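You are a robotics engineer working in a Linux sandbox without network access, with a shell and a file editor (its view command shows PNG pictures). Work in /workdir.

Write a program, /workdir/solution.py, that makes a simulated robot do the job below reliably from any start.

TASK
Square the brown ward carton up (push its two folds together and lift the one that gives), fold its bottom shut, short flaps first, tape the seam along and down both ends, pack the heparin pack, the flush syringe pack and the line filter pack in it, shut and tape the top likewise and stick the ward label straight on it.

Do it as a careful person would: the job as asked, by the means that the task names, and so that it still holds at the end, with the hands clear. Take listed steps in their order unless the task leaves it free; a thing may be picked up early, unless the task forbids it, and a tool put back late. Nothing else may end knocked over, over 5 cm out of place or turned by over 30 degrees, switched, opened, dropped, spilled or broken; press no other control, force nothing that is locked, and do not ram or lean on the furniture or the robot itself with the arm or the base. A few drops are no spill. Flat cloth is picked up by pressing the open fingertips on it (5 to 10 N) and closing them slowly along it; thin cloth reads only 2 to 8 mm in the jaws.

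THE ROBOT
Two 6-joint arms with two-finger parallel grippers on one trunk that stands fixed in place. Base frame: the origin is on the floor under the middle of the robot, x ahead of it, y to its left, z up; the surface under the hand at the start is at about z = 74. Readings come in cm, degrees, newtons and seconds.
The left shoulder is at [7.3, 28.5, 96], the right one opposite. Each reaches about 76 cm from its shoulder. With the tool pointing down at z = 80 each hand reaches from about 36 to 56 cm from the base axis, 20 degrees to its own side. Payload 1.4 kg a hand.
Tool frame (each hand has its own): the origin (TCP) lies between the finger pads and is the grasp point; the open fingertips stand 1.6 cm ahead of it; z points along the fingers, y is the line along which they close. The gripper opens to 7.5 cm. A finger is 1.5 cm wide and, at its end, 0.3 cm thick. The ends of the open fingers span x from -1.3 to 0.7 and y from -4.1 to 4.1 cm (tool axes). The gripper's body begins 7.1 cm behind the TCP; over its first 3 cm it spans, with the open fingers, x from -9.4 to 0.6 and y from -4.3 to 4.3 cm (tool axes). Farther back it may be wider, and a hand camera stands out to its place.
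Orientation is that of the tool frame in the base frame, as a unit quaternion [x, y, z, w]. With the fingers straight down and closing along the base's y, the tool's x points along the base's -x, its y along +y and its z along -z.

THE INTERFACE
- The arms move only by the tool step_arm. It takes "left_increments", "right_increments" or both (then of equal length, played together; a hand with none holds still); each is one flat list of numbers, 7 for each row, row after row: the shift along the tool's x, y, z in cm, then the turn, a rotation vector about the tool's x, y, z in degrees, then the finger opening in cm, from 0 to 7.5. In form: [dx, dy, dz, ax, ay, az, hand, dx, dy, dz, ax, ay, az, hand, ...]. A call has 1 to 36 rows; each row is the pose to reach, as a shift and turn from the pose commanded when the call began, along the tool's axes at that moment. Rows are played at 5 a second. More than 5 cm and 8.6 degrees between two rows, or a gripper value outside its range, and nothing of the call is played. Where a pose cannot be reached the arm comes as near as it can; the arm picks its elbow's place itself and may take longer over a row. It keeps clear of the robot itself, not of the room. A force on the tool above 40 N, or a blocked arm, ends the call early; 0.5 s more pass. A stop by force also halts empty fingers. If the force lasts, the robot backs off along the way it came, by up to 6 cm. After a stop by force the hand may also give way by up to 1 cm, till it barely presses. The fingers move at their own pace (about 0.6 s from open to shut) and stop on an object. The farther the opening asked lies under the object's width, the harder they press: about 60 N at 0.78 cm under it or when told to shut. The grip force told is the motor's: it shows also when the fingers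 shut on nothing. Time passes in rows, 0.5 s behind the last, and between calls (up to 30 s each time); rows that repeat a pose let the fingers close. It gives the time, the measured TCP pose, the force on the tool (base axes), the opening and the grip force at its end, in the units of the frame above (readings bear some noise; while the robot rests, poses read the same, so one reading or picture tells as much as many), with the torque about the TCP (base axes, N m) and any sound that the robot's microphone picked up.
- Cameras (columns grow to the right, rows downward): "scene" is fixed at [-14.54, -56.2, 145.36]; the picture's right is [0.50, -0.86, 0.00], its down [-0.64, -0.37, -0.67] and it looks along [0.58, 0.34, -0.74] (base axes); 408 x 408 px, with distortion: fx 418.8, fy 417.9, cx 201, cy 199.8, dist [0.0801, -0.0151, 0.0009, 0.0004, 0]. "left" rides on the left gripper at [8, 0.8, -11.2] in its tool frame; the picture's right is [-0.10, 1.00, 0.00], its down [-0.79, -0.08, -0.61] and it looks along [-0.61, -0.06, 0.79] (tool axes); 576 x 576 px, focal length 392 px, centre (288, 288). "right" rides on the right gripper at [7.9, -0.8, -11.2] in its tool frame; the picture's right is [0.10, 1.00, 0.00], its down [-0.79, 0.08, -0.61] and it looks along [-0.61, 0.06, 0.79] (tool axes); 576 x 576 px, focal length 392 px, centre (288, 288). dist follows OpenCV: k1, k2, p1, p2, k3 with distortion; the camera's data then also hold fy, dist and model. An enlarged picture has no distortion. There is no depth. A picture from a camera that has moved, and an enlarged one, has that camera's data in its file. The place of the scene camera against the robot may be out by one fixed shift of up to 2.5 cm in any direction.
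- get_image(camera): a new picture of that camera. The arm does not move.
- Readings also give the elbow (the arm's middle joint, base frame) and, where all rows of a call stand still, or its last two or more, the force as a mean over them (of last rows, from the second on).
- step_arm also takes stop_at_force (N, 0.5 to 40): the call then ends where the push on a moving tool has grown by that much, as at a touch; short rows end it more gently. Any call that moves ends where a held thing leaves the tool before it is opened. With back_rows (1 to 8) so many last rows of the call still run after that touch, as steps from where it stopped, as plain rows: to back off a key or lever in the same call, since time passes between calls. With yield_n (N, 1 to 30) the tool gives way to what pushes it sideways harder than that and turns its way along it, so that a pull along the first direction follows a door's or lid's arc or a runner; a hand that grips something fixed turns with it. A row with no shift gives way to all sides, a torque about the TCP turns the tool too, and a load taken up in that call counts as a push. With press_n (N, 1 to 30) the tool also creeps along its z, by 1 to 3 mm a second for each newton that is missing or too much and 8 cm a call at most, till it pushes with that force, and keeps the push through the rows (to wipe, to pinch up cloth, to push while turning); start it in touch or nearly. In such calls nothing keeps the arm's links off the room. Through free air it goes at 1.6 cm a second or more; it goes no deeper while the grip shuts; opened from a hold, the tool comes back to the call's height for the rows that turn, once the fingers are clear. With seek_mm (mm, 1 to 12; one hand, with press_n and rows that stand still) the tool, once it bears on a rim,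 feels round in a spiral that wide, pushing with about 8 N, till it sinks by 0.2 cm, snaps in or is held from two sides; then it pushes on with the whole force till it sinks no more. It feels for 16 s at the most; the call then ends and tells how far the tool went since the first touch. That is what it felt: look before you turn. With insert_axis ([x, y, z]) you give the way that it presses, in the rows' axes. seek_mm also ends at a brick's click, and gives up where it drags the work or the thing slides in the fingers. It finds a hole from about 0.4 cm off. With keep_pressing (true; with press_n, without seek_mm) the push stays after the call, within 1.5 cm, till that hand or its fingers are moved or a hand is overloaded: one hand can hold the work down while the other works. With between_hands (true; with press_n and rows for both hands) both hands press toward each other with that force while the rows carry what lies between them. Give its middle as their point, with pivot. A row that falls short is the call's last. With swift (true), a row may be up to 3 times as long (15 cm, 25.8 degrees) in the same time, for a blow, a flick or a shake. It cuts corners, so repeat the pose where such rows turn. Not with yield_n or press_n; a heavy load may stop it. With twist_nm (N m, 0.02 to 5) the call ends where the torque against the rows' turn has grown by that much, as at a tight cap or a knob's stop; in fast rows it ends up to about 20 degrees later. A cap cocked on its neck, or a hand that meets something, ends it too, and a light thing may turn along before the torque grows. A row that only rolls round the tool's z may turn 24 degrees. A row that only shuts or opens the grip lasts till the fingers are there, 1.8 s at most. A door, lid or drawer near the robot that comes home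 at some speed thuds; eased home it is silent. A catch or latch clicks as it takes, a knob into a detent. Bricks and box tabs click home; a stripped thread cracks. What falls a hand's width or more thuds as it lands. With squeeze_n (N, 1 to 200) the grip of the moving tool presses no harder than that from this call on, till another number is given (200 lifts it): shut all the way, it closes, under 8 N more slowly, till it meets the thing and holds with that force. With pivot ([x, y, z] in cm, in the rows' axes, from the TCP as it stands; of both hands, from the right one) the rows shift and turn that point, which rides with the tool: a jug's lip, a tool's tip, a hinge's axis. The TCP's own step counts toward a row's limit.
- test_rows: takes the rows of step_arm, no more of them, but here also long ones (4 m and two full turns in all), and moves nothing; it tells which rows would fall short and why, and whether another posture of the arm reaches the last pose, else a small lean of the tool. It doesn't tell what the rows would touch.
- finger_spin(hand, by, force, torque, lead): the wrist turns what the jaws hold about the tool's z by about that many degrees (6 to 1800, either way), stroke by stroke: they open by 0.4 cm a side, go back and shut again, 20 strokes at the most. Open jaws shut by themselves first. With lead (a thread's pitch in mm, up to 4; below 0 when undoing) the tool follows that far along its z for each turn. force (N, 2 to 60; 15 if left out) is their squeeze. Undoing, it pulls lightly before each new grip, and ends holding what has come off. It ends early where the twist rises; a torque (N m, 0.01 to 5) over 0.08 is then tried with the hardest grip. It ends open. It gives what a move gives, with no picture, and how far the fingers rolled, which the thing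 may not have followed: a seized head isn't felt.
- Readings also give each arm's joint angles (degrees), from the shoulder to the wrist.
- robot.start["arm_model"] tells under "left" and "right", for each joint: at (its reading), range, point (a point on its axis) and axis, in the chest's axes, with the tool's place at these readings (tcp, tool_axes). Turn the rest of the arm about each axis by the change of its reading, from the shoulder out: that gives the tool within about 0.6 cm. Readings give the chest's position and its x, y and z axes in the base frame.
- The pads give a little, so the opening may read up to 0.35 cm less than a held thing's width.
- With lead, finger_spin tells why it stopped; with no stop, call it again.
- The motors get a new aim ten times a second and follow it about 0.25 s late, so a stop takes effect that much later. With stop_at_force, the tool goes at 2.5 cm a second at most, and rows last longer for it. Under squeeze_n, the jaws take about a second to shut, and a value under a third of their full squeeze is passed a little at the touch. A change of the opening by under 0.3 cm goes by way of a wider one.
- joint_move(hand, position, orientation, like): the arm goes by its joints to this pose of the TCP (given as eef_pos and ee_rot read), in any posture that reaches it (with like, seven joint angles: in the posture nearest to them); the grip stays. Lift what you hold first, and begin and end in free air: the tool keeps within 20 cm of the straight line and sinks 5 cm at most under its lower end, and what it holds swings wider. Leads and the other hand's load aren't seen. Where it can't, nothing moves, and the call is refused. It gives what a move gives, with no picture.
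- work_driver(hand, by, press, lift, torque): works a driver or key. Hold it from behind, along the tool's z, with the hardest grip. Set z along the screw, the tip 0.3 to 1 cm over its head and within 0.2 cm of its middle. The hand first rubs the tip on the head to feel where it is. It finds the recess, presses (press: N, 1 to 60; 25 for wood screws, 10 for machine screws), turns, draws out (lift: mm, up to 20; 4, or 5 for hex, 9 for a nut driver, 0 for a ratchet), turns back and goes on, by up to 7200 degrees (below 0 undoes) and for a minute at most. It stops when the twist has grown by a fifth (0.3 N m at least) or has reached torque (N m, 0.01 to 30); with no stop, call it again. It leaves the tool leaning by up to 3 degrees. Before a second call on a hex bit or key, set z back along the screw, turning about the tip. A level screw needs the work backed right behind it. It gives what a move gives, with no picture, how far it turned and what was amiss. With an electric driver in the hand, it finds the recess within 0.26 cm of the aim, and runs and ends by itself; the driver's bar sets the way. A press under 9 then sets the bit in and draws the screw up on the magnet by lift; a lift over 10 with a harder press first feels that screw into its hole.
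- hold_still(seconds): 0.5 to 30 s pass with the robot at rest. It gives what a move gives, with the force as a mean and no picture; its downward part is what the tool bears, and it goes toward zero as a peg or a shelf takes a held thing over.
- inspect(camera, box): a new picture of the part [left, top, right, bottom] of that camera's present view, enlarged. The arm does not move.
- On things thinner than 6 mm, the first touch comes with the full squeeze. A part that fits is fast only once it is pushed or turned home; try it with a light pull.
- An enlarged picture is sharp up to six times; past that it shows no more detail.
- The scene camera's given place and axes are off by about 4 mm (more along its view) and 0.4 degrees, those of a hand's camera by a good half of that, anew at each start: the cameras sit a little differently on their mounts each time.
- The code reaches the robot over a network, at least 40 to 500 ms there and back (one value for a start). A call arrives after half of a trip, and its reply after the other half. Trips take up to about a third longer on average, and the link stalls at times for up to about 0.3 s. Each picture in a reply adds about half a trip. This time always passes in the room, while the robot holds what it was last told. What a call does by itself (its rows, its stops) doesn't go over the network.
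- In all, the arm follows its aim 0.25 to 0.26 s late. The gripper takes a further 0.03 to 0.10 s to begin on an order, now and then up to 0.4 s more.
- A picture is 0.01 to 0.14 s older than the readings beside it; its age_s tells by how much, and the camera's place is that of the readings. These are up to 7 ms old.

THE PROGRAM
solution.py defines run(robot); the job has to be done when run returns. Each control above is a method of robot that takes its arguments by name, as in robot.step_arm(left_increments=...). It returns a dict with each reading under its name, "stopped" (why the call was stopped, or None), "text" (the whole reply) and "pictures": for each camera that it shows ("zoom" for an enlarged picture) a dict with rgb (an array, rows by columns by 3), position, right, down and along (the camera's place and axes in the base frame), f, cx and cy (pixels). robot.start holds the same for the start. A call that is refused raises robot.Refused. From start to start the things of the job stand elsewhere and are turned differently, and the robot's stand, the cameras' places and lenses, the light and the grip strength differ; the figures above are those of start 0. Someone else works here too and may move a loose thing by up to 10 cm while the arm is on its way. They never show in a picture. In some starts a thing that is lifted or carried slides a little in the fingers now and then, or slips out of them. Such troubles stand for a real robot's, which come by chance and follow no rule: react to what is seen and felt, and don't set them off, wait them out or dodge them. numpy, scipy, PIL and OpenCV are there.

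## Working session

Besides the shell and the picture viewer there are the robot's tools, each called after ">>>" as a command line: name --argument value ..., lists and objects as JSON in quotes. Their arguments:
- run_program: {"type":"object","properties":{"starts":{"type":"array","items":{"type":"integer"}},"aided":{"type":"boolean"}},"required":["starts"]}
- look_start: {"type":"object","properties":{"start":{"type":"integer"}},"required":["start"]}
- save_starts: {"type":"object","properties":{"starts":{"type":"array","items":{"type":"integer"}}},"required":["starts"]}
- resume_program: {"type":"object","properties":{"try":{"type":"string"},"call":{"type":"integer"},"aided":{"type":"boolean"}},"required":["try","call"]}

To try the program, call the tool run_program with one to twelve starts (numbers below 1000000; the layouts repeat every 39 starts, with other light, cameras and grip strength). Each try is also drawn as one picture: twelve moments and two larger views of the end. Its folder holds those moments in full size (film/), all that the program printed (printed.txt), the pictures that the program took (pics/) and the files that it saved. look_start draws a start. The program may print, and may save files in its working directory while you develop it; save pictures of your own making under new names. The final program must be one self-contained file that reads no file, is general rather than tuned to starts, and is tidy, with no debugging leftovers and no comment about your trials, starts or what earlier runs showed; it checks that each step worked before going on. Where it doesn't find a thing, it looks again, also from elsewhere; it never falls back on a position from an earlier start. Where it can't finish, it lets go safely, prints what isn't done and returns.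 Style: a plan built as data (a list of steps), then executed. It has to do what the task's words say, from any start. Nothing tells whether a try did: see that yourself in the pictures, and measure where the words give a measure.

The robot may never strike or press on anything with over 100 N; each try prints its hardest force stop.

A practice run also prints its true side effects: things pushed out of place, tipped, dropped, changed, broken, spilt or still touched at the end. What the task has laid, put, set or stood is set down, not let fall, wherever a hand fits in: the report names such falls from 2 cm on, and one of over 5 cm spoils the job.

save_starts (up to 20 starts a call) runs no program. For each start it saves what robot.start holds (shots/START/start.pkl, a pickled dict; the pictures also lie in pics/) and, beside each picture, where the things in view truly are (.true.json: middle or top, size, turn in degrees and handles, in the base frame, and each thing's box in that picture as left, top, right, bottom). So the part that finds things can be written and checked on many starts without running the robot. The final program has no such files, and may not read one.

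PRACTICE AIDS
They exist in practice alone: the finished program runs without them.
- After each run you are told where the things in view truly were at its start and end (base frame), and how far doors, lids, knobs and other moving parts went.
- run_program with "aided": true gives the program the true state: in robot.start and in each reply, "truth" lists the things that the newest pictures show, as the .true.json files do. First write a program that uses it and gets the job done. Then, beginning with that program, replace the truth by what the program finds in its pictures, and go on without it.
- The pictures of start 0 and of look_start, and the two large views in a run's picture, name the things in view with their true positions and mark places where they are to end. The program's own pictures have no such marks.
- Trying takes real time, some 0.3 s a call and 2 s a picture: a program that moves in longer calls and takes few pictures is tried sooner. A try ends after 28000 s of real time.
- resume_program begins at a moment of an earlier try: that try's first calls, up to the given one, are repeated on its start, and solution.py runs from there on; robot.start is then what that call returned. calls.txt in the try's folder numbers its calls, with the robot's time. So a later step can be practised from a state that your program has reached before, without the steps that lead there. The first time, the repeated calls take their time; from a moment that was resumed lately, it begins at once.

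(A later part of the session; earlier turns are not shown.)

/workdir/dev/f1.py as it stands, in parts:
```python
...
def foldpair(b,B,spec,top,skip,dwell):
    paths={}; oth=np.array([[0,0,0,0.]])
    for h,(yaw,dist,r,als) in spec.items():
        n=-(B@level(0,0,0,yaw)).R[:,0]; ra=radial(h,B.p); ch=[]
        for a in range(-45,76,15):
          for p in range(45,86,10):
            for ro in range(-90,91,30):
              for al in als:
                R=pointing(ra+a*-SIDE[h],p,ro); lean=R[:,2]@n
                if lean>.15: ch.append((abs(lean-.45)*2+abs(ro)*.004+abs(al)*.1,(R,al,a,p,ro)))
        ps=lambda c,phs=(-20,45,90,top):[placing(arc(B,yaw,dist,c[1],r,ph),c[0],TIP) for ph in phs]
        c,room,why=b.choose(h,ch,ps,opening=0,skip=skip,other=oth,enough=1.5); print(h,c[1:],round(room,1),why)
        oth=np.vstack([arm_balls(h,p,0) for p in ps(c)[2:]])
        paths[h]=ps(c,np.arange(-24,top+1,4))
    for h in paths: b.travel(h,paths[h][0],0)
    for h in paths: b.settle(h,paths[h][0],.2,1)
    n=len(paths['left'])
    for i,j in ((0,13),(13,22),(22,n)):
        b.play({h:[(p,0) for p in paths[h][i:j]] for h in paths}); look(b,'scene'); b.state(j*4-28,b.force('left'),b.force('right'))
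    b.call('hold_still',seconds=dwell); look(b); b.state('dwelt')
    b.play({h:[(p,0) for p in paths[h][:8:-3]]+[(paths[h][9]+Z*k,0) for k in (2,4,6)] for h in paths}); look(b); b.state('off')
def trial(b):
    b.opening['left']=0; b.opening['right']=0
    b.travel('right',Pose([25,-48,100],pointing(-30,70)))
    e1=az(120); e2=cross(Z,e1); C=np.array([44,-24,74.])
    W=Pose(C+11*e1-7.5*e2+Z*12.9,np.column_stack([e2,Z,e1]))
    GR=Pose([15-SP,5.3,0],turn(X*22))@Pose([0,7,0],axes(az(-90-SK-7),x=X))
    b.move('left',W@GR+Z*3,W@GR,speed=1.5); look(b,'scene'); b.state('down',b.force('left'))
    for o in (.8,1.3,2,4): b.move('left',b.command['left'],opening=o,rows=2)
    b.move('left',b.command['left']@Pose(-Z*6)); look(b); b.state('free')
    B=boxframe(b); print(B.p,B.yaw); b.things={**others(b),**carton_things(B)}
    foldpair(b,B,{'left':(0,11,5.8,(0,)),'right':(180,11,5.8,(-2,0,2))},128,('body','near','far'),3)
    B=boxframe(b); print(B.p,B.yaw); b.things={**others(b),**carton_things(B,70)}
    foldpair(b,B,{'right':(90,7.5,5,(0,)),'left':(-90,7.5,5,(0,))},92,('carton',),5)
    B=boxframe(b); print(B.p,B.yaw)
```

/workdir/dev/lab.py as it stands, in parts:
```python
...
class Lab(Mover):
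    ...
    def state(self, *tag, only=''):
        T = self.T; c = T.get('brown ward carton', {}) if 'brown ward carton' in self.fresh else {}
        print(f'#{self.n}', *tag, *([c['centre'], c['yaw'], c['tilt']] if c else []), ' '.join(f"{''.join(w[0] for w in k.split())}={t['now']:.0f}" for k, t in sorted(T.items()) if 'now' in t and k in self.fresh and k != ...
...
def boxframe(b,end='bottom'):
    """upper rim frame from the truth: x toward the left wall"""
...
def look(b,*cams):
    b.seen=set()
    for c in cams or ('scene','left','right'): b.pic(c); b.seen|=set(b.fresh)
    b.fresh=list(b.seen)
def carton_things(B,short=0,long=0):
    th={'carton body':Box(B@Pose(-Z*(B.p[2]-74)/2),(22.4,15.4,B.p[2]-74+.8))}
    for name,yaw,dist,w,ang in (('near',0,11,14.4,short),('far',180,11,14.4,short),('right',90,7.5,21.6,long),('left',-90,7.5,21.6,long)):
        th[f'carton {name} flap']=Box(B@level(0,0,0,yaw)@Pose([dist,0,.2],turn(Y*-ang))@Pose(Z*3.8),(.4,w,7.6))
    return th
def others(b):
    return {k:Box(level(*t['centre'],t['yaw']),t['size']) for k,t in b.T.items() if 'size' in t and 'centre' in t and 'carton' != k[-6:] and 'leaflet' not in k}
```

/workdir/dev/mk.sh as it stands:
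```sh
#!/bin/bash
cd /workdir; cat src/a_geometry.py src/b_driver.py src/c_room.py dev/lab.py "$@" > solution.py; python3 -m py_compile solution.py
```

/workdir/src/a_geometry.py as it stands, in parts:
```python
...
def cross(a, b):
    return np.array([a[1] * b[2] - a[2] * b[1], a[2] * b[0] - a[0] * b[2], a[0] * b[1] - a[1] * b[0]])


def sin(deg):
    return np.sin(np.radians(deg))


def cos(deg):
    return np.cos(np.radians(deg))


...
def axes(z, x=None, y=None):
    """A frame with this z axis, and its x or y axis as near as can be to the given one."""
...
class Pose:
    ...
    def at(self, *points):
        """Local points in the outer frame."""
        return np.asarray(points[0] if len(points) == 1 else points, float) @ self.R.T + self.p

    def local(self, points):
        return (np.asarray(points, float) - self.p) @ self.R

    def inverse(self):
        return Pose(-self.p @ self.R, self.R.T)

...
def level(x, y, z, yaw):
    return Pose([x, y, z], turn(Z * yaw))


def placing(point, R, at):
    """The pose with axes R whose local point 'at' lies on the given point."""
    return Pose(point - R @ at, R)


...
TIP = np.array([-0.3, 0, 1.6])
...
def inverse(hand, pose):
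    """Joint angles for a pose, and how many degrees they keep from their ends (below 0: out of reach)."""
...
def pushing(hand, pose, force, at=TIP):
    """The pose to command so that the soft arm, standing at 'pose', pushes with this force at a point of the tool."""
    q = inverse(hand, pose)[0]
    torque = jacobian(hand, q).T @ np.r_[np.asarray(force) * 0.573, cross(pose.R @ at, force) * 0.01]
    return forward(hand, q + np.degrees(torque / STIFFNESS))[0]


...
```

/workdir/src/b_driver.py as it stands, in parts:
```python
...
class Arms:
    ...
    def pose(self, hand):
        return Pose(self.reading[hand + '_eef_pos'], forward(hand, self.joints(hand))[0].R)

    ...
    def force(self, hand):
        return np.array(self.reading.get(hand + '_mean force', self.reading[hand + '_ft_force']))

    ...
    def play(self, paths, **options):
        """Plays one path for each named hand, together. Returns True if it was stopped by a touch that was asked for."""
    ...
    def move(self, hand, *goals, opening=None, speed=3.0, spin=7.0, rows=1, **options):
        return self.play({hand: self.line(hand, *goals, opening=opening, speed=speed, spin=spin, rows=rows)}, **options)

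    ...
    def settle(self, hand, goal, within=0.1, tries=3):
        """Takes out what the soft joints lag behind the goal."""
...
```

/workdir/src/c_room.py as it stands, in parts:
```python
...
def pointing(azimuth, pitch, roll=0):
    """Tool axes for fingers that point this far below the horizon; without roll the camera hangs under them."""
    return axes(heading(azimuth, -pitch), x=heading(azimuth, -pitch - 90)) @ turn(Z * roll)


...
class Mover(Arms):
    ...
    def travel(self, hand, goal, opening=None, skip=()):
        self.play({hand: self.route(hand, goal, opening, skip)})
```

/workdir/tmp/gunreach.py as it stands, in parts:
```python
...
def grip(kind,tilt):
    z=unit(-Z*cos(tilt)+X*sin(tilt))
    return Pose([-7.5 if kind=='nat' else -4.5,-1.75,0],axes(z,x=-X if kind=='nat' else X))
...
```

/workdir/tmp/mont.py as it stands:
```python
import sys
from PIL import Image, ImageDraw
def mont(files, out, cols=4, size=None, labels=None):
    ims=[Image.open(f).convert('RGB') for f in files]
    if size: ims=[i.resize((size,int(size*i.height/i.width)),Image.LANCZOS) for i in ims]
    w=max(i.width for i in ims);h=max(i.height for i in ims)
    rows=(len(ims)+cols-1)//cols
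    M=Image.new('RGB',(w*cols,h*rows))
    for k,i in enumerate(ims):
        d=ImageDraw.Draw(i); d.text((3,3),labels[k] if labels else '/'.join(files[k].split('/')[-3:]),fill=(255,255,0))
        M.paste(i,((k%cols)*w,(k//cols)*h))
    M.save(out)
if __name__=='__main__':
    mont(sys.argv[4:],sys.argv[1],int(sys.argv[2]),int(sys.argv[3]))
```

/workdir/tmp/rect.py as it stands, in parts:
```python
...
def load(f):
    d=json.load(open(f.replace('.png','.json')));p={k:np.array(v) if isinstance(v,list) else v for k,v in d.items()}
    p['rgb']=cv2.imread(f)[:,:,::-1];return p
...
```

View /workdir/start0/pics/000_scene.png

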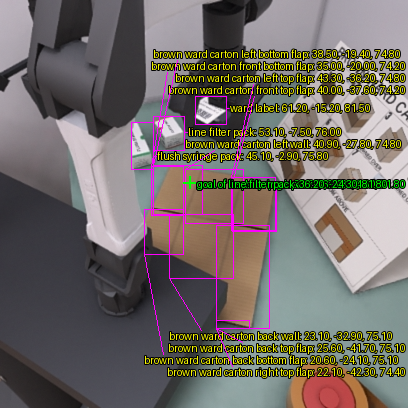

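View /workdir/runs/030_start22/film.png

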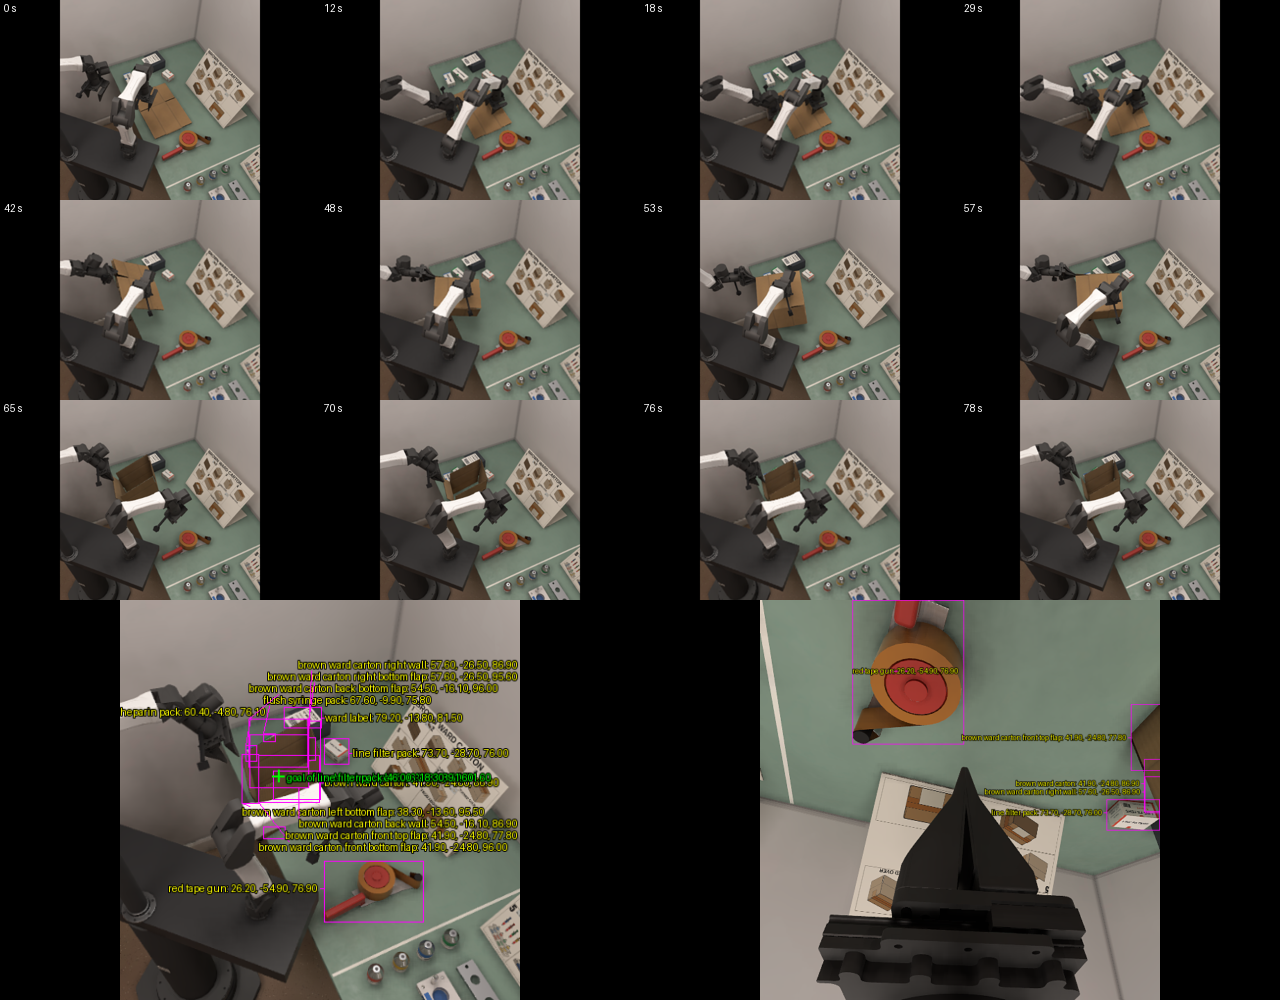

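```bash
cd /workdir; sed -i 's/for p in range(45,86,10)/for p in range(25,86,10)/; s/for a in range(-45,76,15)/for a in range(-60,76,15)/' dev/f1.py
sed -i 's/\[(paths\[h\]\[9\]+Z\*k,0) for k in (2,4,6)\]/[(paths[h][9]+Z*k,0) for k in (2,3)]/' dev/f1.py
dev/mk.sh dev/f1.py
PRE="
e1=heading(130); e2=cross(Z,e1); C=np.array([42,-16,80.])
f.P['left']=Pose(C+11*e1-7.5*e2+Z*12.6,np.column_stack([e2,Z,e1]))@Pose([3.5,5.3,0],turn(X*26))@Pose([0,6.8,0],axes(heading(-98),x=X))
f.P['right']=Pose([25,-48,100],pointing(-30,70)); f.g={'left':0,'right':0}
f.start.update({k:v for k,v in f.reply().items() if k!='pictures'})
ns['boxframe']=lambda b,end='bottom': level(50,-20,91.8,120)
" python3 dev/dry.py 22 v | cut -c1-150
```

```text
#3 down [0. 0. 0.] [51.3, -27.7, 74.2] -133.0 0 lw=2
#11 free [51.3, -27.7, 74.2] -133.0 0 lw=2
[ 50.  -20.   91.8] 119.99999999999999
left (0, 0, 45, 0) 1.7 carton right flap
right (2, 45, 55, -30) 0.6 carton right flap
#15 24 [0. 0. 0.] [0. 0. 0.] [51.3, -27.7, 74.2] -133.0 0 lw=2
#17 60 [0. 0. 0.] [0. 0. 0.] [51.3, -27.7, 74.2] -133.0 0 lw=2
#19 128 [0. 0. 0.] [0. 0. 0.] [51.3, -27.7, 74.2] -133.0 0 lw=2
#23 dwelt [51.3, -27.7, 74.2] -133.0 0 lw=2
#27 off [51.3, -27.7, 74.2] -133.0 0 lw=2
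[ 50.  -20.   91.8] 119.99999999999999
right (0, -45, 25, 0) 7.0 reach
left (0, 30, 25, 0) -1.6 reach
#31 24 [0. 0. 0.] [0. 0. 0.] [51.3, -27.7, 74.2] -133.0 0 lw=2
#33 60 [0. 0. 0.] [0. 0. 0.] [51.3, -27.7, 74.2] -133.0 0 lw=2
#35 92 [0. 0. 0.] [0. 0. 0.] [51.3, -27.7, 74.2] -133.0 0 lw=2
#39 dwelt [51.3, -27.7, 74.2] -133.0 0 lw=2
#43 off [51.3, -27.7, 74.2] -133.0 0 lw=2
[ 50.  -20.   91.8] 119.99999999999999
call 29: l reach -1.8
call 30: l reach -1.8
call 40: l reach -1.5 43 calls
```

```bash
cd /workdir; cat tmp/plan.py; python3 tmp/plan.py; ls -la tmp/*.png
```

```text
import pickle,numpy as np,cv2,sys
L=pickle.load(open('tmp/lay.pkl','rb'))
def az(a): return np.array([np.cos(np.radians(a)),np.sin(np.radians(a))])
S=1.9
def px(p): return (int(80-p[1]*S),int(180-p[0]*S))
tiles=[]
for s,T in L.items():
    im=np.full((200,230,3),255,np.uint8)
    def box(c,sz,yaw,col):
        a,b=az(yaw)*sz[0]/2,az(yaw+90)*sz[1]/2;c=np.array(c[:2])
        cv2.polylines(im,[np.array([px(c+i*a+j*b) for i,j in((1,1),(1,-1),(-1,-1),(-1,1))])],True,col,1,cv2.LINE_AA)
    box((4.25,0),(24.5,86),0,(90,90,90))
    for y in(30,-30): cv2.circle(im,px((6,y)),3,(0,0,0),-1); cv2.circle(im,px((6,y)),int(50*S),(220,220,220),1)
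    t=T['inside']; u=az(t['yaw']+180); v=az(t['yaw']+270); C=np.array(t['top'][:2])-4.7*v-7.5*u
    box(C,(37,25.2),t['yaw'],(0,90,170))
    for n,t in T.items():
        if n!='brown ward carton' and 'size' in t and 'centre' in t and 'yaw' in t:
            col={'heparin pack':(255,0,0),'flush syringe pack':(0,160,0),'line filter pack':(0,0,255),'ward label':(0,0,0)}.get(n,(200,0,200))
            box(t['centre'],t['size'],t['yaw'],col)
    cv2.putText(im,str(s),(2,12),0,.45,(0,0,0));cv2.rectangle(im,(0,0),(229,199),(0,0,0))
    tiles.append(im)
tiles.append(tiles[0]*0)
cv2.imwrite('tmp/m.png',np.vstack([np.hstack(tiles[i:i+8]) for i in range(0,40,8)]))
-rw-r--r-- 1 agent agent  436848 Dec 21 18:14 tmp/m.png
-rw-r--r-- 1 agent agent  487247 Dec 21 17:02 tmp/m2.png
-rw-r--r-- 1 agent agent 2392498 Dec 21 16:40 tmp/m3.png
```

View /workdir/tmp/m.png

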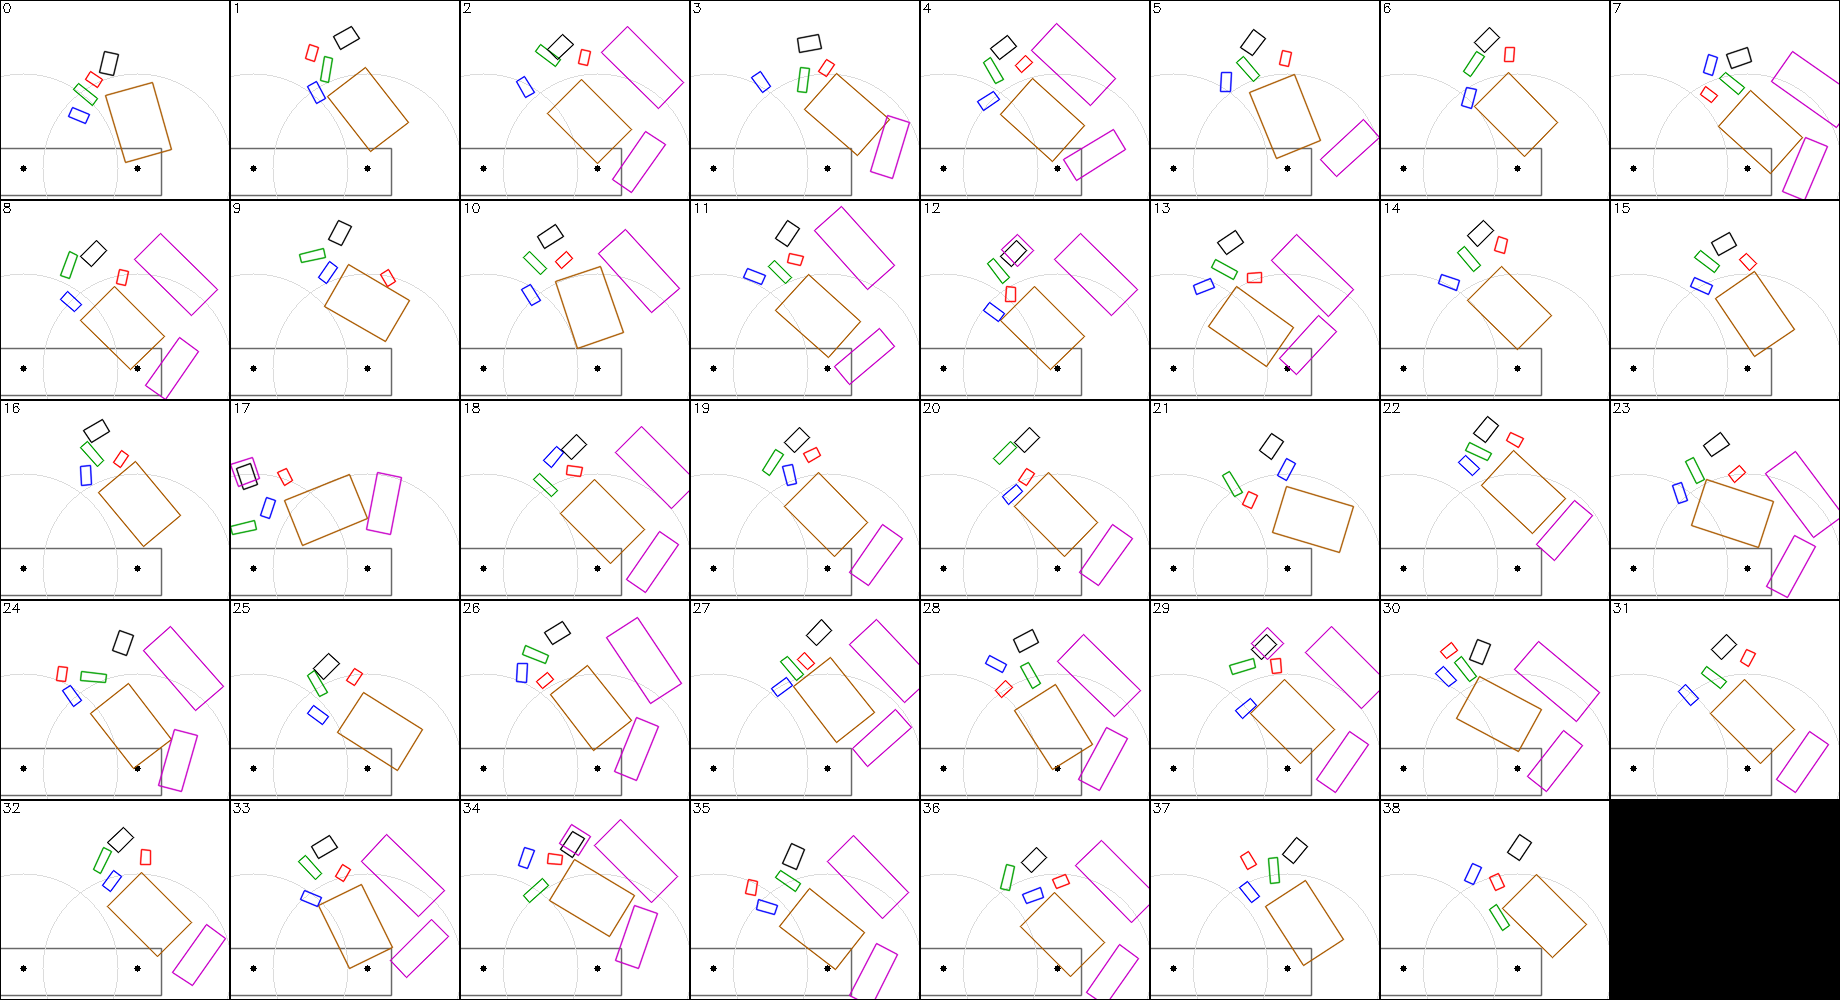

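```bash
cd /workdir; python3 - <<'E'
s=open('dev/f1.py').read()
s=s.replace("n=len(paths['left'])","n=len(next(iter(paths.values())))")
s=s.replace("C=np.array([44,-24,74.])","C=np.array([40,-26,74.])")
s=s.replace("""    foldpair(b,B,{'right':(90,7.5,5,(0,)),'left':(-90,7.5,5,(0,))},92,('carton',),5)
""","""    b.travel('left',Pose([30,10,102],pointing(-30,60)),skip=('carton',))
    foldpair(b,B,{'right':(90,7.5,5,(0,))},92,('carton',),3)
    B=boxframe(b); print(B.p,B.yaw); b.things={**others(b),**carton_things(B,70,30)}
    foldpair(b,B,{'right':(-90,7.5,5,(0,))},92,('carton',),3)
""")
open('dev/f1.py','w').write(s)
E
dev/mk.sh dev/f1.py
PRE="
e1=heading(130); e2=cross(Z,e1); C=np.array([42,-16,80.])
f.P['left']=Pose(C+11*e1-7.5*e2+Z*12.6,np.column_stack([e2,Z,e1]))@Pose([3.5,5.3,0],turn(X*26))@Pose([0,6.8,0],axes(heading(-98),x=X))
f.P['right']=Pose([25,-48,100],pointing(-30,70)); f.g={'left':0,'right':0}
f.start.update({k:v for k,v in f.reply().items() if k!='pictures'})
ns['boxframe']=lambda b,end='bottom': level(45,-22,91.8,120)
" python3 dev/dry.py 22 v | cut -c1-150 | grep -v '^#'
```

```text
[ 45.  -22.   91.8] 119.99999999999999
left (0, 0, 55, 0) 1.9 reach
right (2, 60, 45, 0) 0.3 reach
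[ 45.  -22.   91.8] 119.99999999999999
right (0, -30, 45, 0) 7.6 right base
[ 45.  -22.   91.8] 119.99999999999999Traceback (most recent call last):
  File "/workdir/dev/dry.py", line 36, in <module>
    with contextlib.redirect_stdout(io.StringIO() if len(sys.argv)<3 else sys.stdout): run(f)
                                                                                       ~~~^^^
  File "<string>", line 436, in run
  File "<string>", line 526, in trial
  File "<string>", line 501, in foldpair
TypeError: cannot unpack non-iterable NoneType object
```

```bash
cd /workdir; sed -i 's/if lean>.15:/if lean>-.45:/' dev/f1.py; dev/mk.sh dev/f1.py
PRE="
e1=heading(130); e2=cross(Z,e1); C=np.array([42,-16,80.])
f.P['left']=Pose(C+11*e1-7.5*e2+Z*12.6,np.column_stack([e2,Z,e1]))@Pose([3.5,5.3,0],turn(X*26))@Pose([0,6.8,0],axes(heading(-98),x=X))
f.P['right']=Pose([25,-48,100],pointing(-30,70)); f.g={'left':0,'right':0}
f.start.update({k:v for k,v in f.reply().items() if k!='pictures'})
ns['boxframe']=lambda b,end='bottom': level(45,-22,91.8,120)
" python3 dev/dry.py 22 v | cut -c1-150 | grep -v '^#'
```

```text
[ 45.  -22.   91.8] 119.99999999999999
left (0, 0, 55, 0) 1.9 reach
right (2, 60, 45, 0) 0.3 reach
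[ 45.  -22.   91.8] 119.99999999999999
right (0, -30, 45, 0) 7.6 right base
[ 45.  -22.   91.8] 119.99999999999999
right (0, -60, 55, 0) 2.0 reach
[ 45.  -22.   91.8] 119.99999999999999
dry run clean 58 calls
```

>>> resume_program --try "031_start22" --call 80 --aided true

```text
start 22: the program ran to its end; ended at 251 s after 61 calls; force stops 0; side effects: none; picture: runs/032_start22/film.png
truly, at the start (base frame, cm): brown ward carton middle [51.3, -27.7, 74.2], turned -133.0 degrees; heparin pack middle [60.4, -4.8, 76.1], turned -135.0 degrees; brown ward carton inside top [47.9, -24.5, 81.8], turned -133.0 degrees; flush syringe pack middle [67.6, -9.9, 75.8], turned -116.0 degrees; line filter pack middle [73.7, -28.7, 76.0], turned 63.0 degrees; ward label middle [79.2, -13.8, 81.5], turned -128.0 degrees; brown ward carton back bottom flap middle [34.4, -32.4, 75.1], turned to 0.0 degrees (shut 90.0, open 0.0); brown ward carton back wall middle [41.1, -38.7, 75.1], turned to 178.0 degrees (shut 90.0, open 0.0); brown ward carton front bottom flap middle [44.6, -21.5, 74.2], turned to 0.0 degrees (shut 90.0, open 0.0); brown ward carton left bottom flap middle [47.3, -19.2, 74.8], turned to 0.0 degrees (shut 90.0, open 0.0); red tape gun middle [26.2, -54.9, 76.9], turned -41.0 degrees; brown ward carton back top flap middle [47.7, -44.9, 75.1], turned to 0.0 degrees (shut 90.0, open 0.0); brown ward carton left wall middle [53.7, -25.2, 74.8], turned to 2.0 degrees (shut 90.0, open 0.0); brown ward carton front top flap middle [58.0, -34.0, 74.2], turned to 0.0 degrees (shut 90.0, open 0.0); brown ward carton left top flap middle [60.1, -31.1, 74.8], turned to 0.0 degrees (shut 90.0, open 0.0)
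truly, at the end (base frame, cm): brown ward carton middle [40.2, -30.3, 86.9], turned -33.0 degrees; heparin pack middle [60.4, -4.8, 76.1], turned -135.0 degrees; brown ward carton inside top [44.4, -23.8, 91.6], turned -33.0 degrees; flush syringe pack middle [67.6, -9.9, 75.8], turned -116.0 degrees; line filter pack middle [73.7, -28.7, 76.0], turned 63.0 degrees; ward label middle [79.2, -13.8, 81.5], turned -128.0 degrees; brown ward carton back bottom flap middle [48.6, -17.5, 96.0], turned to 1.3 degrees (shut 90.0, open 0.0); brown ward carton back wall middle [48.7, -17.5, 86.9], turned to 90.4 degrees (shut 90.0, open 0.0); brown ward carton right bottom flap middle [50.7, -28.0, 93.0], turned to 72.1 degrees (shut 90.0, open 0.0); brown ward carton left bottom flap middle [38.0, -19.7, 93.2], turned to 69.2 degrees (shut 90.0, open 0.0); brown ward carton front bottom flap middle [40.2, -30.2, 96.0], turned to 0.9 degrees (shut 90.0, open 0.0); brown ward carton right wall middle [53.8, -30.0, 86.9], turned to 89.6 degrees (shut 90.0, open 0.0); brown ward carton left wall middle [35.1, -17.7, 86.9], turned to 89.6 degrees (shut 90.0, open 0.0); brown ward carton back top flap middle [48.7, -17.4, 77.8], turned to -1.2 degrees (shut 90.0, open 0.0); brown ward carton left top flap middle [35.0, -17.7, 78.2], turned to -1.3 degrees (shut 90.0, open 0.0); brown ward carton front top flap middle [40.2, -30.2, 77.8], turned to 1.5 degrees (shut 90.0, open 0.0)
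truly, parts that move: brown ward carton back bottom flap turns from 90 (shut) to 0 (open) degrees: 0 at the start, -1.6 to 8 on the way, 1.3 at the end; brown ward carton back wall turns from 90 (shut) to 0 (open) degrees: 178 at the start, 45 to 178 on the way, 90.4 at the end; brown ward carton front bottom flap turns from 90 (shut) to 0 (open) degrees: 0 at the start, -2.2 to 1.6 on the way, 0.9 at the end; brown ward carton left bottom flap turns from 90 (shut) to 0 (open) degrees: 0 at the start, -27.9 to 118.2 on the way, 69.2 at the end; brown ward carton back top flap turns from 90 (shut) to 0 (open) degrees: 0 at the start, -9.2 to 1.9 on the way, -1.2 at the end; brown ward carton left wall turns from 90 (shut) to 0 (open) degrees: 2 at the start, 2 to 135 on the way, 89.6 at the end; brown ward carton front top flap turns from 90 (shut) to 0 (open) degrees: 0 at the start, -1 to 13.8 on the way, 1.5 at the end; brown ward carton left top flap turns from 90 (shut) to 0 (open) degrees: 0 at the start, -2 to 0 on the way, -1.3 at the end
#3 down [-0.4  3.5  9.4] [37.6, -31.4, 86.2] -53.0 80 ftf=14 lbf=-28 ltf=-2 lw=87 rw=86
#11 free [37.3, -29.1, 86.9] -47.0 90 ftf=1 lbf=-11 ltf=-1 lw=86
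[ 43.3 -24.3  91.8] 131.49646750319346
left (0, -15, 45, 0) 2.1 carton right flap
right (2, 60, 55, -30) 0.5 carton right flap
#16 24 [-3.5  2.5  1.4] [ 5.4 -3.5 -0.7] [37.6, -30.0, 86.9] -41.0 90 lbf=19 ltf=-1 lw=85 rbf=17 rtf=1 rw=85
#18 60 [-3.4  6.   3.7] [ 3.5 -3.2  4.4] [37.7, -30.1, 86.9] -41.0 90 bbf=-2 fbf=-2 lbf=52 ltf=-1 lw=85 rbf=47 rtf=1 rw=85
#20 128 [ 2.3 -2.3  2.5] [-0.9  1.3  2.7] [38.4, -30.4, 86.9] -40.0 90 bbf=-2 btf=2 fbf=-2 lbf=118 ltf=-1 lw=87 rbf=122 rtf=1 rw=87
#24 dwelt [38.4, -30.4, 86.9] -40.0 90 bbf=-2 btf=2 fbf=-2 ftf=-1 lbf=118 ltf=-1 lw=87 rbf=123 rtf=1 rw=87
#28 off [38.3, -30.4, 86.9] -40.0 90 bbf=-2 btf=2 fbf=-2 ftf=-1 lbf=69 ltf=-1 lw=87 rbf=72 rtf=1 rw=87
[ 43.55 -24.75  91.8 ] 138.87284969947274
right (0, -15, 35, 0) 6.2 reach
#33 24 [ 0.2 -0.1  0. ] [-1.2 -0.6 -1.6] [39.7, -28.8, 86.9] -40.0 90 bbf=-1 ftf=-1 lbf=69 ltf=-1 lw=87 rbf=72 rtf=1 rw=87
#35 60 [ 0.8  0.1 -1.1] [ 0.  -1.1  0.8] [41.3, -26.9, 86.9] -42.0 90 bbf=-1 fbf=1 ftf=-1 lbf=69 ltf=-1 lw=88 rbf=72 rtf=1 rw=88
#37 92 [-0.4  0.   1. ] [ 0.1 -0.9  1.4] [42.1, -25.8, 86.9] -43.0 90 bbf=-1 fbf=2 ftf=-1 lbf=69 ltf=-1 lw=88 rbf=72 rtf=1 rw=88
#41 dwelt [42.1, -25.8, 86.9] -43.0 90 bbf=-1 btf=2 fbf=2 ftf=-1 lbf=69 ltf=-1 lw=88 rbf=72 rtf=1 rw=88
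#45 off [42.1, -25.8, 86.9] -43.0 90 bbf=-1 btf=2 fbf=2 ftf=-1 lbf=69 ltf=-1 lw=88 rbf=72 rw=88
[ 47.58 -20.4   91.8 ] 135.90367890347477
right (0, -60, 25, 0) 4.8 reach
#49 24 [-0.7  0.   0.5] [1.7 2.  1.3] [40.8, -28.5, 86.9] -36.0 90 bbf=1 btf=1 fbf=1 ftf=1 lbf=69 ltf=-1 lw=88 rbf=72 rw=88
#51 60 [ 0.9 -0.2  0.6] [ 0.6  3.  10.8] [40.2, -30.0, 86.9] -32.0 90 bbf=3 btf=-2 fbf=1 ftf=3 lbf=69 ltf=-1 lw=88 rbf=72 rw=88
#53 92 [ 0.2 -0.3 -0.9] [-6.   6.6 29.8] [39.7, -30.9, 86.9] -33.0 90 bbf=8 btf=-8 fbf=1 ftf=7 lbf=69 ltf=-1 lw=90 rbf=72 rw=90
#57 dwelt [39.7, -31.0, 86.8] -33.0 90 bbf=8 btf=-9 fbf=1 ftf=8 lbf=69 ltf=-1 lw=90 rbf=72 rw=90
#61 off [40.2, -30.3, 86.9] -33.0 90 bbf=1 btf=-1 fbf=1 ftf=2 lbf=69 ltf=-1 lw=90 rbf=72 rw=90
[ 44.45 -23.88  91.8 ] 146.5847143649441
```

```bash
cd /workdir; ls runs/024_start22/pics/*.png runs/026_start22/pics/*.png | tr '\n' ' '; echo; ls runs/00[3-9]*/pics/*zoom*.png | tr '\n' ' '; cat runs/026_start22/printed.txt
```

```text
runs/024_start22/pics/000_left.png runs/024_start22/pics/000_right.png runs/024_start22/pics/000_scene.png runs/024_start22/pics/002_zoom.png runs/024_start22/pics/010_right.png runs/024_start22/pics/012_scene.png runs/024_start22/pics/017_right.png runs/024_start22/pics/020_right.png runs/024_start22/pics/023_right.png runs/024_start22/pics/027_right.png runs/024_start22/pics/030_right.png runs/024_start22/pics/031_zoom.png runs/024_start22/pics/034_left.png runs/024_start22/pics/035_zoom.png runs/024_start22/pics/036_scene.png runs/026_start22/pics/038_scene.png runs/026_start22/pics/045_zoom.png runs/026_start22/pics/048_zoom.png runs/026_start22/pics/050_zoom.png runs/026_start22/pics/056_zoom.png runs/026_start22/pics/059_zoom.png runs/026_start22/pics/062_zoom.png runs/026_start22/pics/068_zoom.png runs/026_start22/pics/071_zoom.png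 runs/026_start22/pics/073_zoom.png 
runs/004_start2/pics/001_zoom.png runs/005_start2/pics/003_zoom.png runs/005_start2/pics/004_zoom.png runs/005_start2/pics/005_zoom.png runs/005_start2/pics/006_zoom.png runs/005_start2/pics/008_zoom.png runs/005_start2/pics/011_zoom.png runs/005_start2/pics/015_zoom.png runs/005_start2/pics/019_zoom.png runs/005_start2/pics/022_zoom.png runs/005_start2/pics/026_zoom.png runs/005_start2/pics/031_zoom.png runs/006_start19/pics/004_zoom.png runs/006_start19/pics/006_zoom.png runs/006_start19/pics/009_zoom.png runs/006_start19/pics/011_zoom.png runs/006_start19/pics/014_zoom.png runs/006_start19/pics/016_zoom.png runs/009_start9/pics/012_zoom.png runs/009_start9/pics/013_zoom.png runs/009_start9/pics/025_zoom.png runs/009_start9/pics/027_zoom.png runs/009_start9/pics/039_zoom.png runs/009_start9/pics/040_zoom.png # 6 (-70, 'press') [49.8, -38.0, 91.5] -71.0 88 [ 49.88 -37.84  76.21] [-1.19  0.55  8.61] [-0.21, 0.05, -0.07]
# 8 pull [47.6, -33.0, 91.5] -69.0 88 [ 47.71 -32.66  76.07] [ 1.  -0.9  8.4] [-0.55, -0.21, 0.0]
# 10 lift [46.9, -32.8, 93.8] -73.0 87 [ 47.27 -32.65  79.04] [ 1.8 -0.3 -3.4] [0.18, 0.1, -0.02]
# 15 (-40, 'press') [47.2, -31.5, 89.0] -67.0 88 [ 50.63 -38.35  75.51] [-0.49  1.53  6.99] [-0.93, -0.52, 0.03]
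# 17 pull [44.9, -26.6, 88.9] -67.0 88 [ 48.46 -33.1   75.46] [ 0.9 -1.4  5. ] [-1.15, -0.59, 0.06]
# 19 lift [44.7, -26.1, 91.8] -66.0 88 [ 48.55 -32.81  78.86] [ 0.6 -0.6 -4.5] [0.27, 0.07, -0.04]
# 24 (-100, 'press') [53.6, -45.7, 90.1] 140.0 88 [ 50.98 -39.54  76.85] [-0.27  0.27  2.66] [0.4, 0.18, 0.0]
# 26 pull [50.8, -39.5, 89.9] 129.0 88 [ 47.87 -32.76  76.87] [ 2.2 -1.1  5.4] [0.43, 0.04, -0.03]
# 28 lift [51.1, -39.8, 93.0] 126.0 89 [ 48.61 -33.06  80.18] [ 0.4 -1.6 -4.3] [0.09, 0.03, -0.02]
```

```bash
cd /workdir; python3 tmp/mont.py tmp/m.png 4 400 runs/024_start22/pics/{002_zoom,035_zoom,034_left}.png runs/026_start22/pics/{045,048,056,059,068}_zoom.png; python3 tmp/mont.py tmp/m2.png 6 260 runs/005_start2/pics/*zoom.png runs/006_start19/pics/*zoom.png
```

```text
(no output)
```

View /workdir/tmp/m.png

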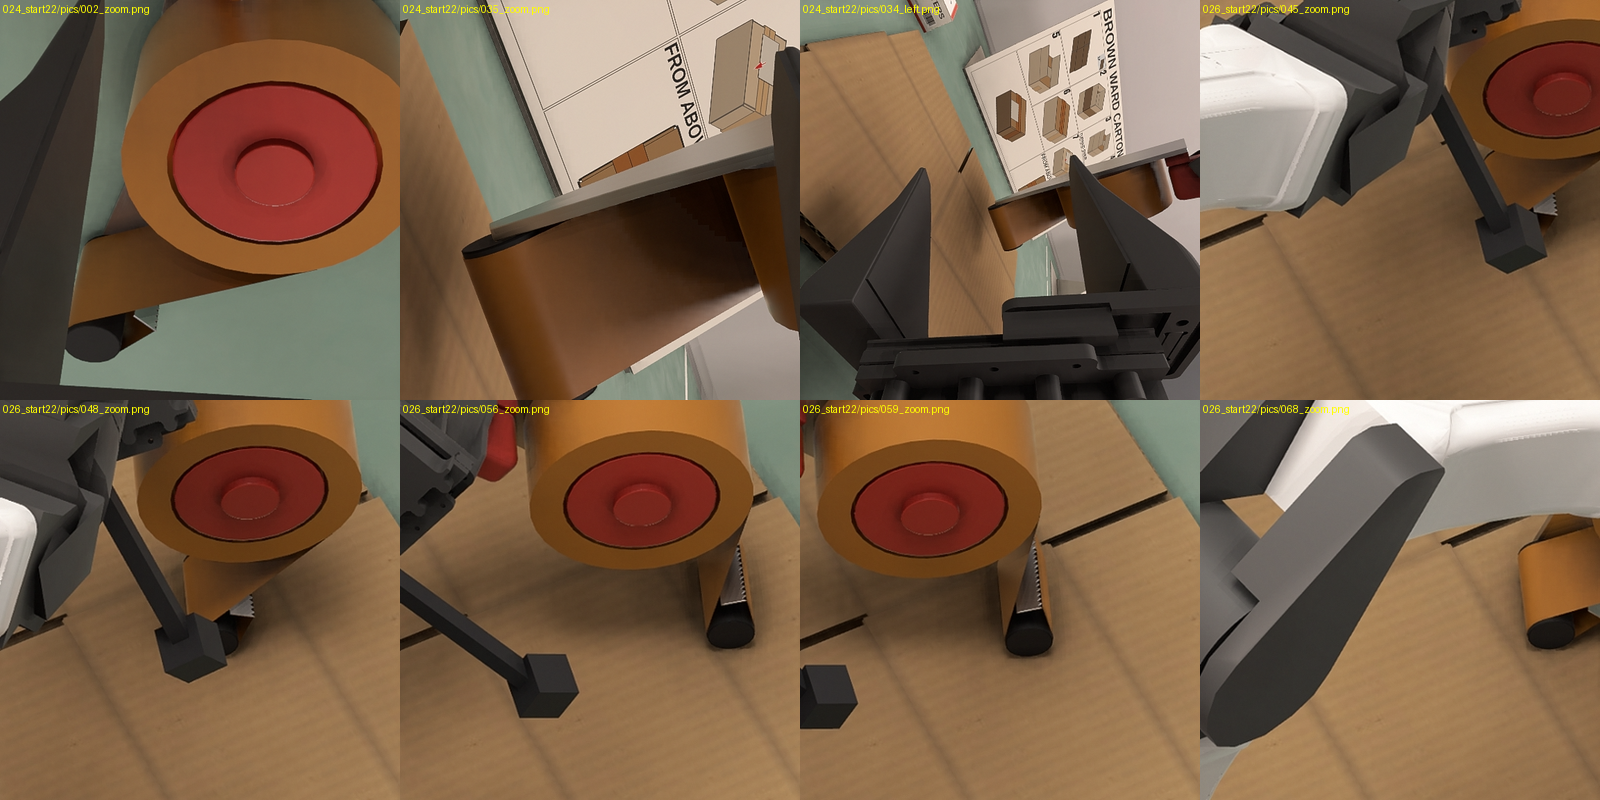

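View /workdir/tmp/m2.png

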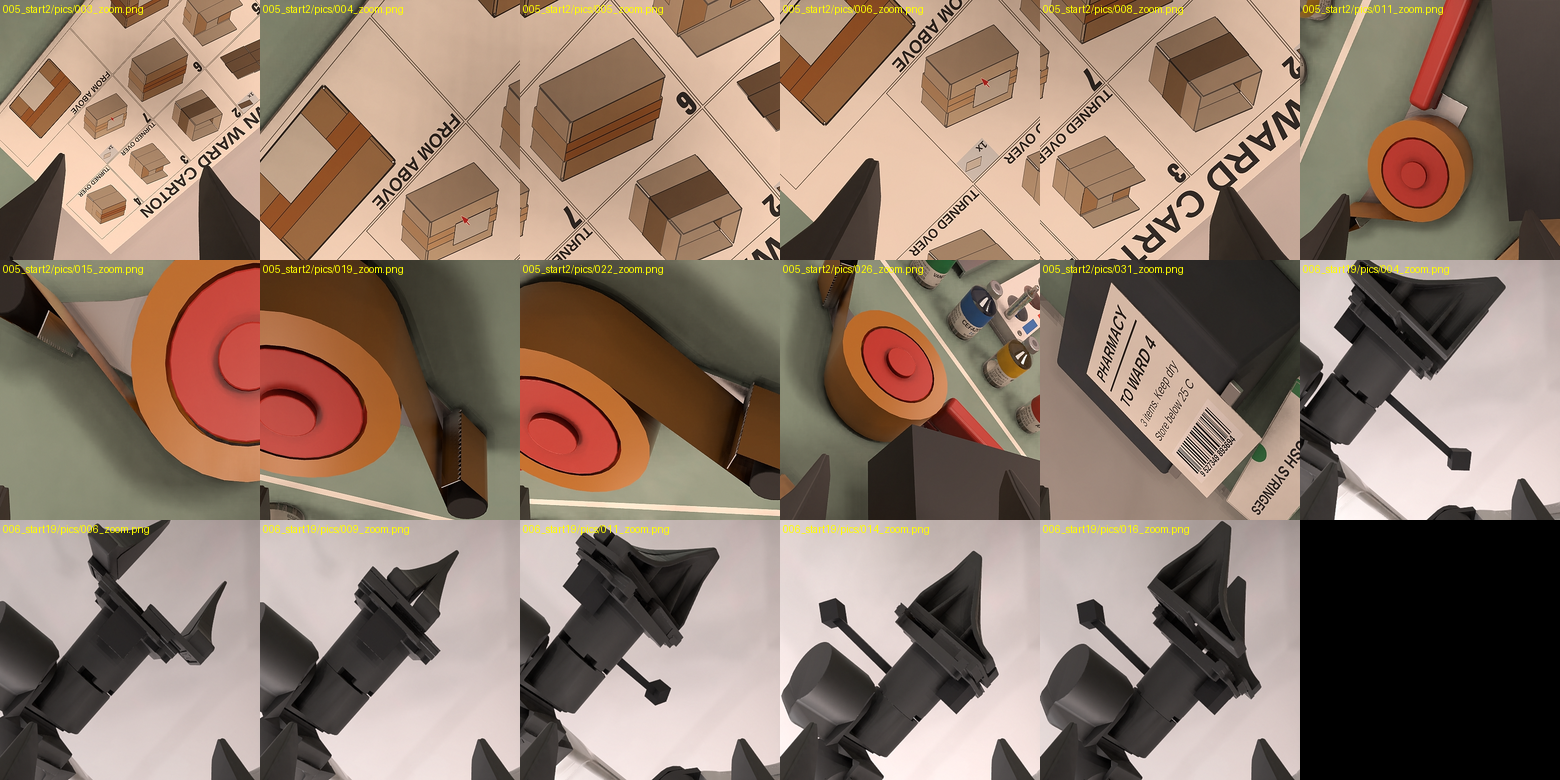

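```bash
cd /workdir; sed -n '1,/^def trial/p' dev/f1.py | head -n -1 > dev/fold.py
cat > dev/gun.py <<'E'
ROLLER=np.array([14.15,-5,0]); REV=Pose([-5,-1.75,0],axes(-Z*cos(25)+X*sin(25),x=X)); RL=REV.local(ROLLER); NAT=Pose([-7.5,-1.75,0],axes(-Z,x=-X))
def gun(b):
    t=b.T['red tape gun']; return level(*t['centre'],t['yaw'])
def up(B,x,z,psi,y=0):
    d=B.R[:,0]; gx=-d*cos(psi)+Z*sin(psi); gy=d*sin(psi)+Z*cos(psi)
    return placing(B.at(x,y,z),np.column_stack([gx,gy,cross(gx,gy)]),ROLLER)@REV
GUN=np.array([[*REV.local([x,y,0]),r] for x,y,r in ((14.15,-5,2.5),(10,-2.5,2.8),(3.8,.8,5.8),(-9,-1.75,1.8),(-13.5,-1.75,1.8))])
E
cat > dev/f2.py <<'E'
def trial(b):
    b.opening['left']=0; b.opening['right']=0
    look(b); B=boxframe(b); print(B.p,B.yaw); b.things={**others(b),**carton_things(B,70)}
    foldpair(b,B,{'left':(-90,7.5,5.3,(8,)),'right':(90,7.5,5.3,(-4,-2))},88,('carton body','left flap','right flap','near','far'),3)
    B=boxframe(b); print(B.p,B.yaw); b.things={**others(b),**carton_things(B,70,35)}
    b.travel('left',Pose([30,10,102],pointing(-30,60)),skip=('carton',))
    G=level(26.2,-54.9,76.9,-41)
    b.things.pop('red tape gun',0)
    b.travel('right',G@NAT+Z*14,5.5); b.move('right',G@NAT+Z*.3,speed=2); b.settle('right',G@NAT)
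    b.grip('right',0); b.move('right',b.command['right']+Z*4,speed=1.5)
    G2=level(33,-52,77.1,28)
    b.move('right',G2@NAT+Z*4); b.move('right',G2@NAT,speed=1); b.grip('right',5.5); b.move('right',b.command['right']+Z*12); look(b,'right','scene'); print(gun(b).p,gun(b).yaw)
    G=G2-Z*.2
    b.travel('right',G@REV+Z*10,4.5); b.move('right',G@REV,speed=2); b.settle('right',G@REV)
    b.grip('right',0); b.move('right',b.command['right']+Z*10,speed=1.5); b.load['right']=GUN
    b.travel('right',up(B,-18,4,-95)); look(b); b.state('ready',gun(b).p,(b.pose('right')@REV.inverse()).p)
    B=boxframe(b); R=pointing(B.yaw+180,45)
    def hold(ph,r=5.6): return placing(B.at(6.5,0,.4+r*cos(ph)+.4*sin(ph)),R,TIP),min(7.5,2*(7.5-r*sin(ph)+.4*cos(ph)))
    b.travel('left',hold(30)[0]+Z*3,7.5,skip=('carton',)); b.move('left',hold(30)[0])
    b.play({'left':[hold(ph) for ph in range(30,91,4)]}); look(b,'scene','left'); b.state('shut',b.force('left'))
    b.move('left',pushing('left',hold(90)[0],-Z*12),rows=4); look(b); b.state('pressed',b.force('left'),B.local(b.pose('left').at(TIP)))
E
dev/mk.sh dev/fold.py dev/gun.py dev/f2.py
PRE="
f.P['left']=Pose([33,-12,101],pointing(-40,45))
f.P['right']=Pose([44,-36,100],pointing(60,55,-30)); f.g={'left':0,'right':0}
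f.start.update({k:v for k,v in f.reply().items() if k!='pictures'})
ns['boxframe']=lambda b,end='bottom': level(43.5,-24.7,91.8,139)
" python3 dev/dry.py 22 v | cut -c1-150 | grep -v '^#'
```

```text
[ 43.5 -24.7  91.8] 139.0
left (8, 15, 25, 0) 12.2 reach
right (-2, -15, 35, 0) 2.8 arm
[ 43.5 -24.7  91.8] 139.0
[ 26.2 -54.9  76.9] -41.0
TROUBLE 35 no smooth way for the right hand
call 22: r red tape gun -3.0
call 23: r red tape gun -3.3
call 24: r red tape gun -3.3
call 25: r red tape gun -3.0
call 26: r red tape gun -0.5
call 27: r red tape gun -3.1
call 28: r red tape gun -3.1
call 29: r red tape gun -1.3
call 33: r red tape gun -3.2
call 34: r red tape gun -3.2
call 35: r red tape gun -3.1 35 calls
```

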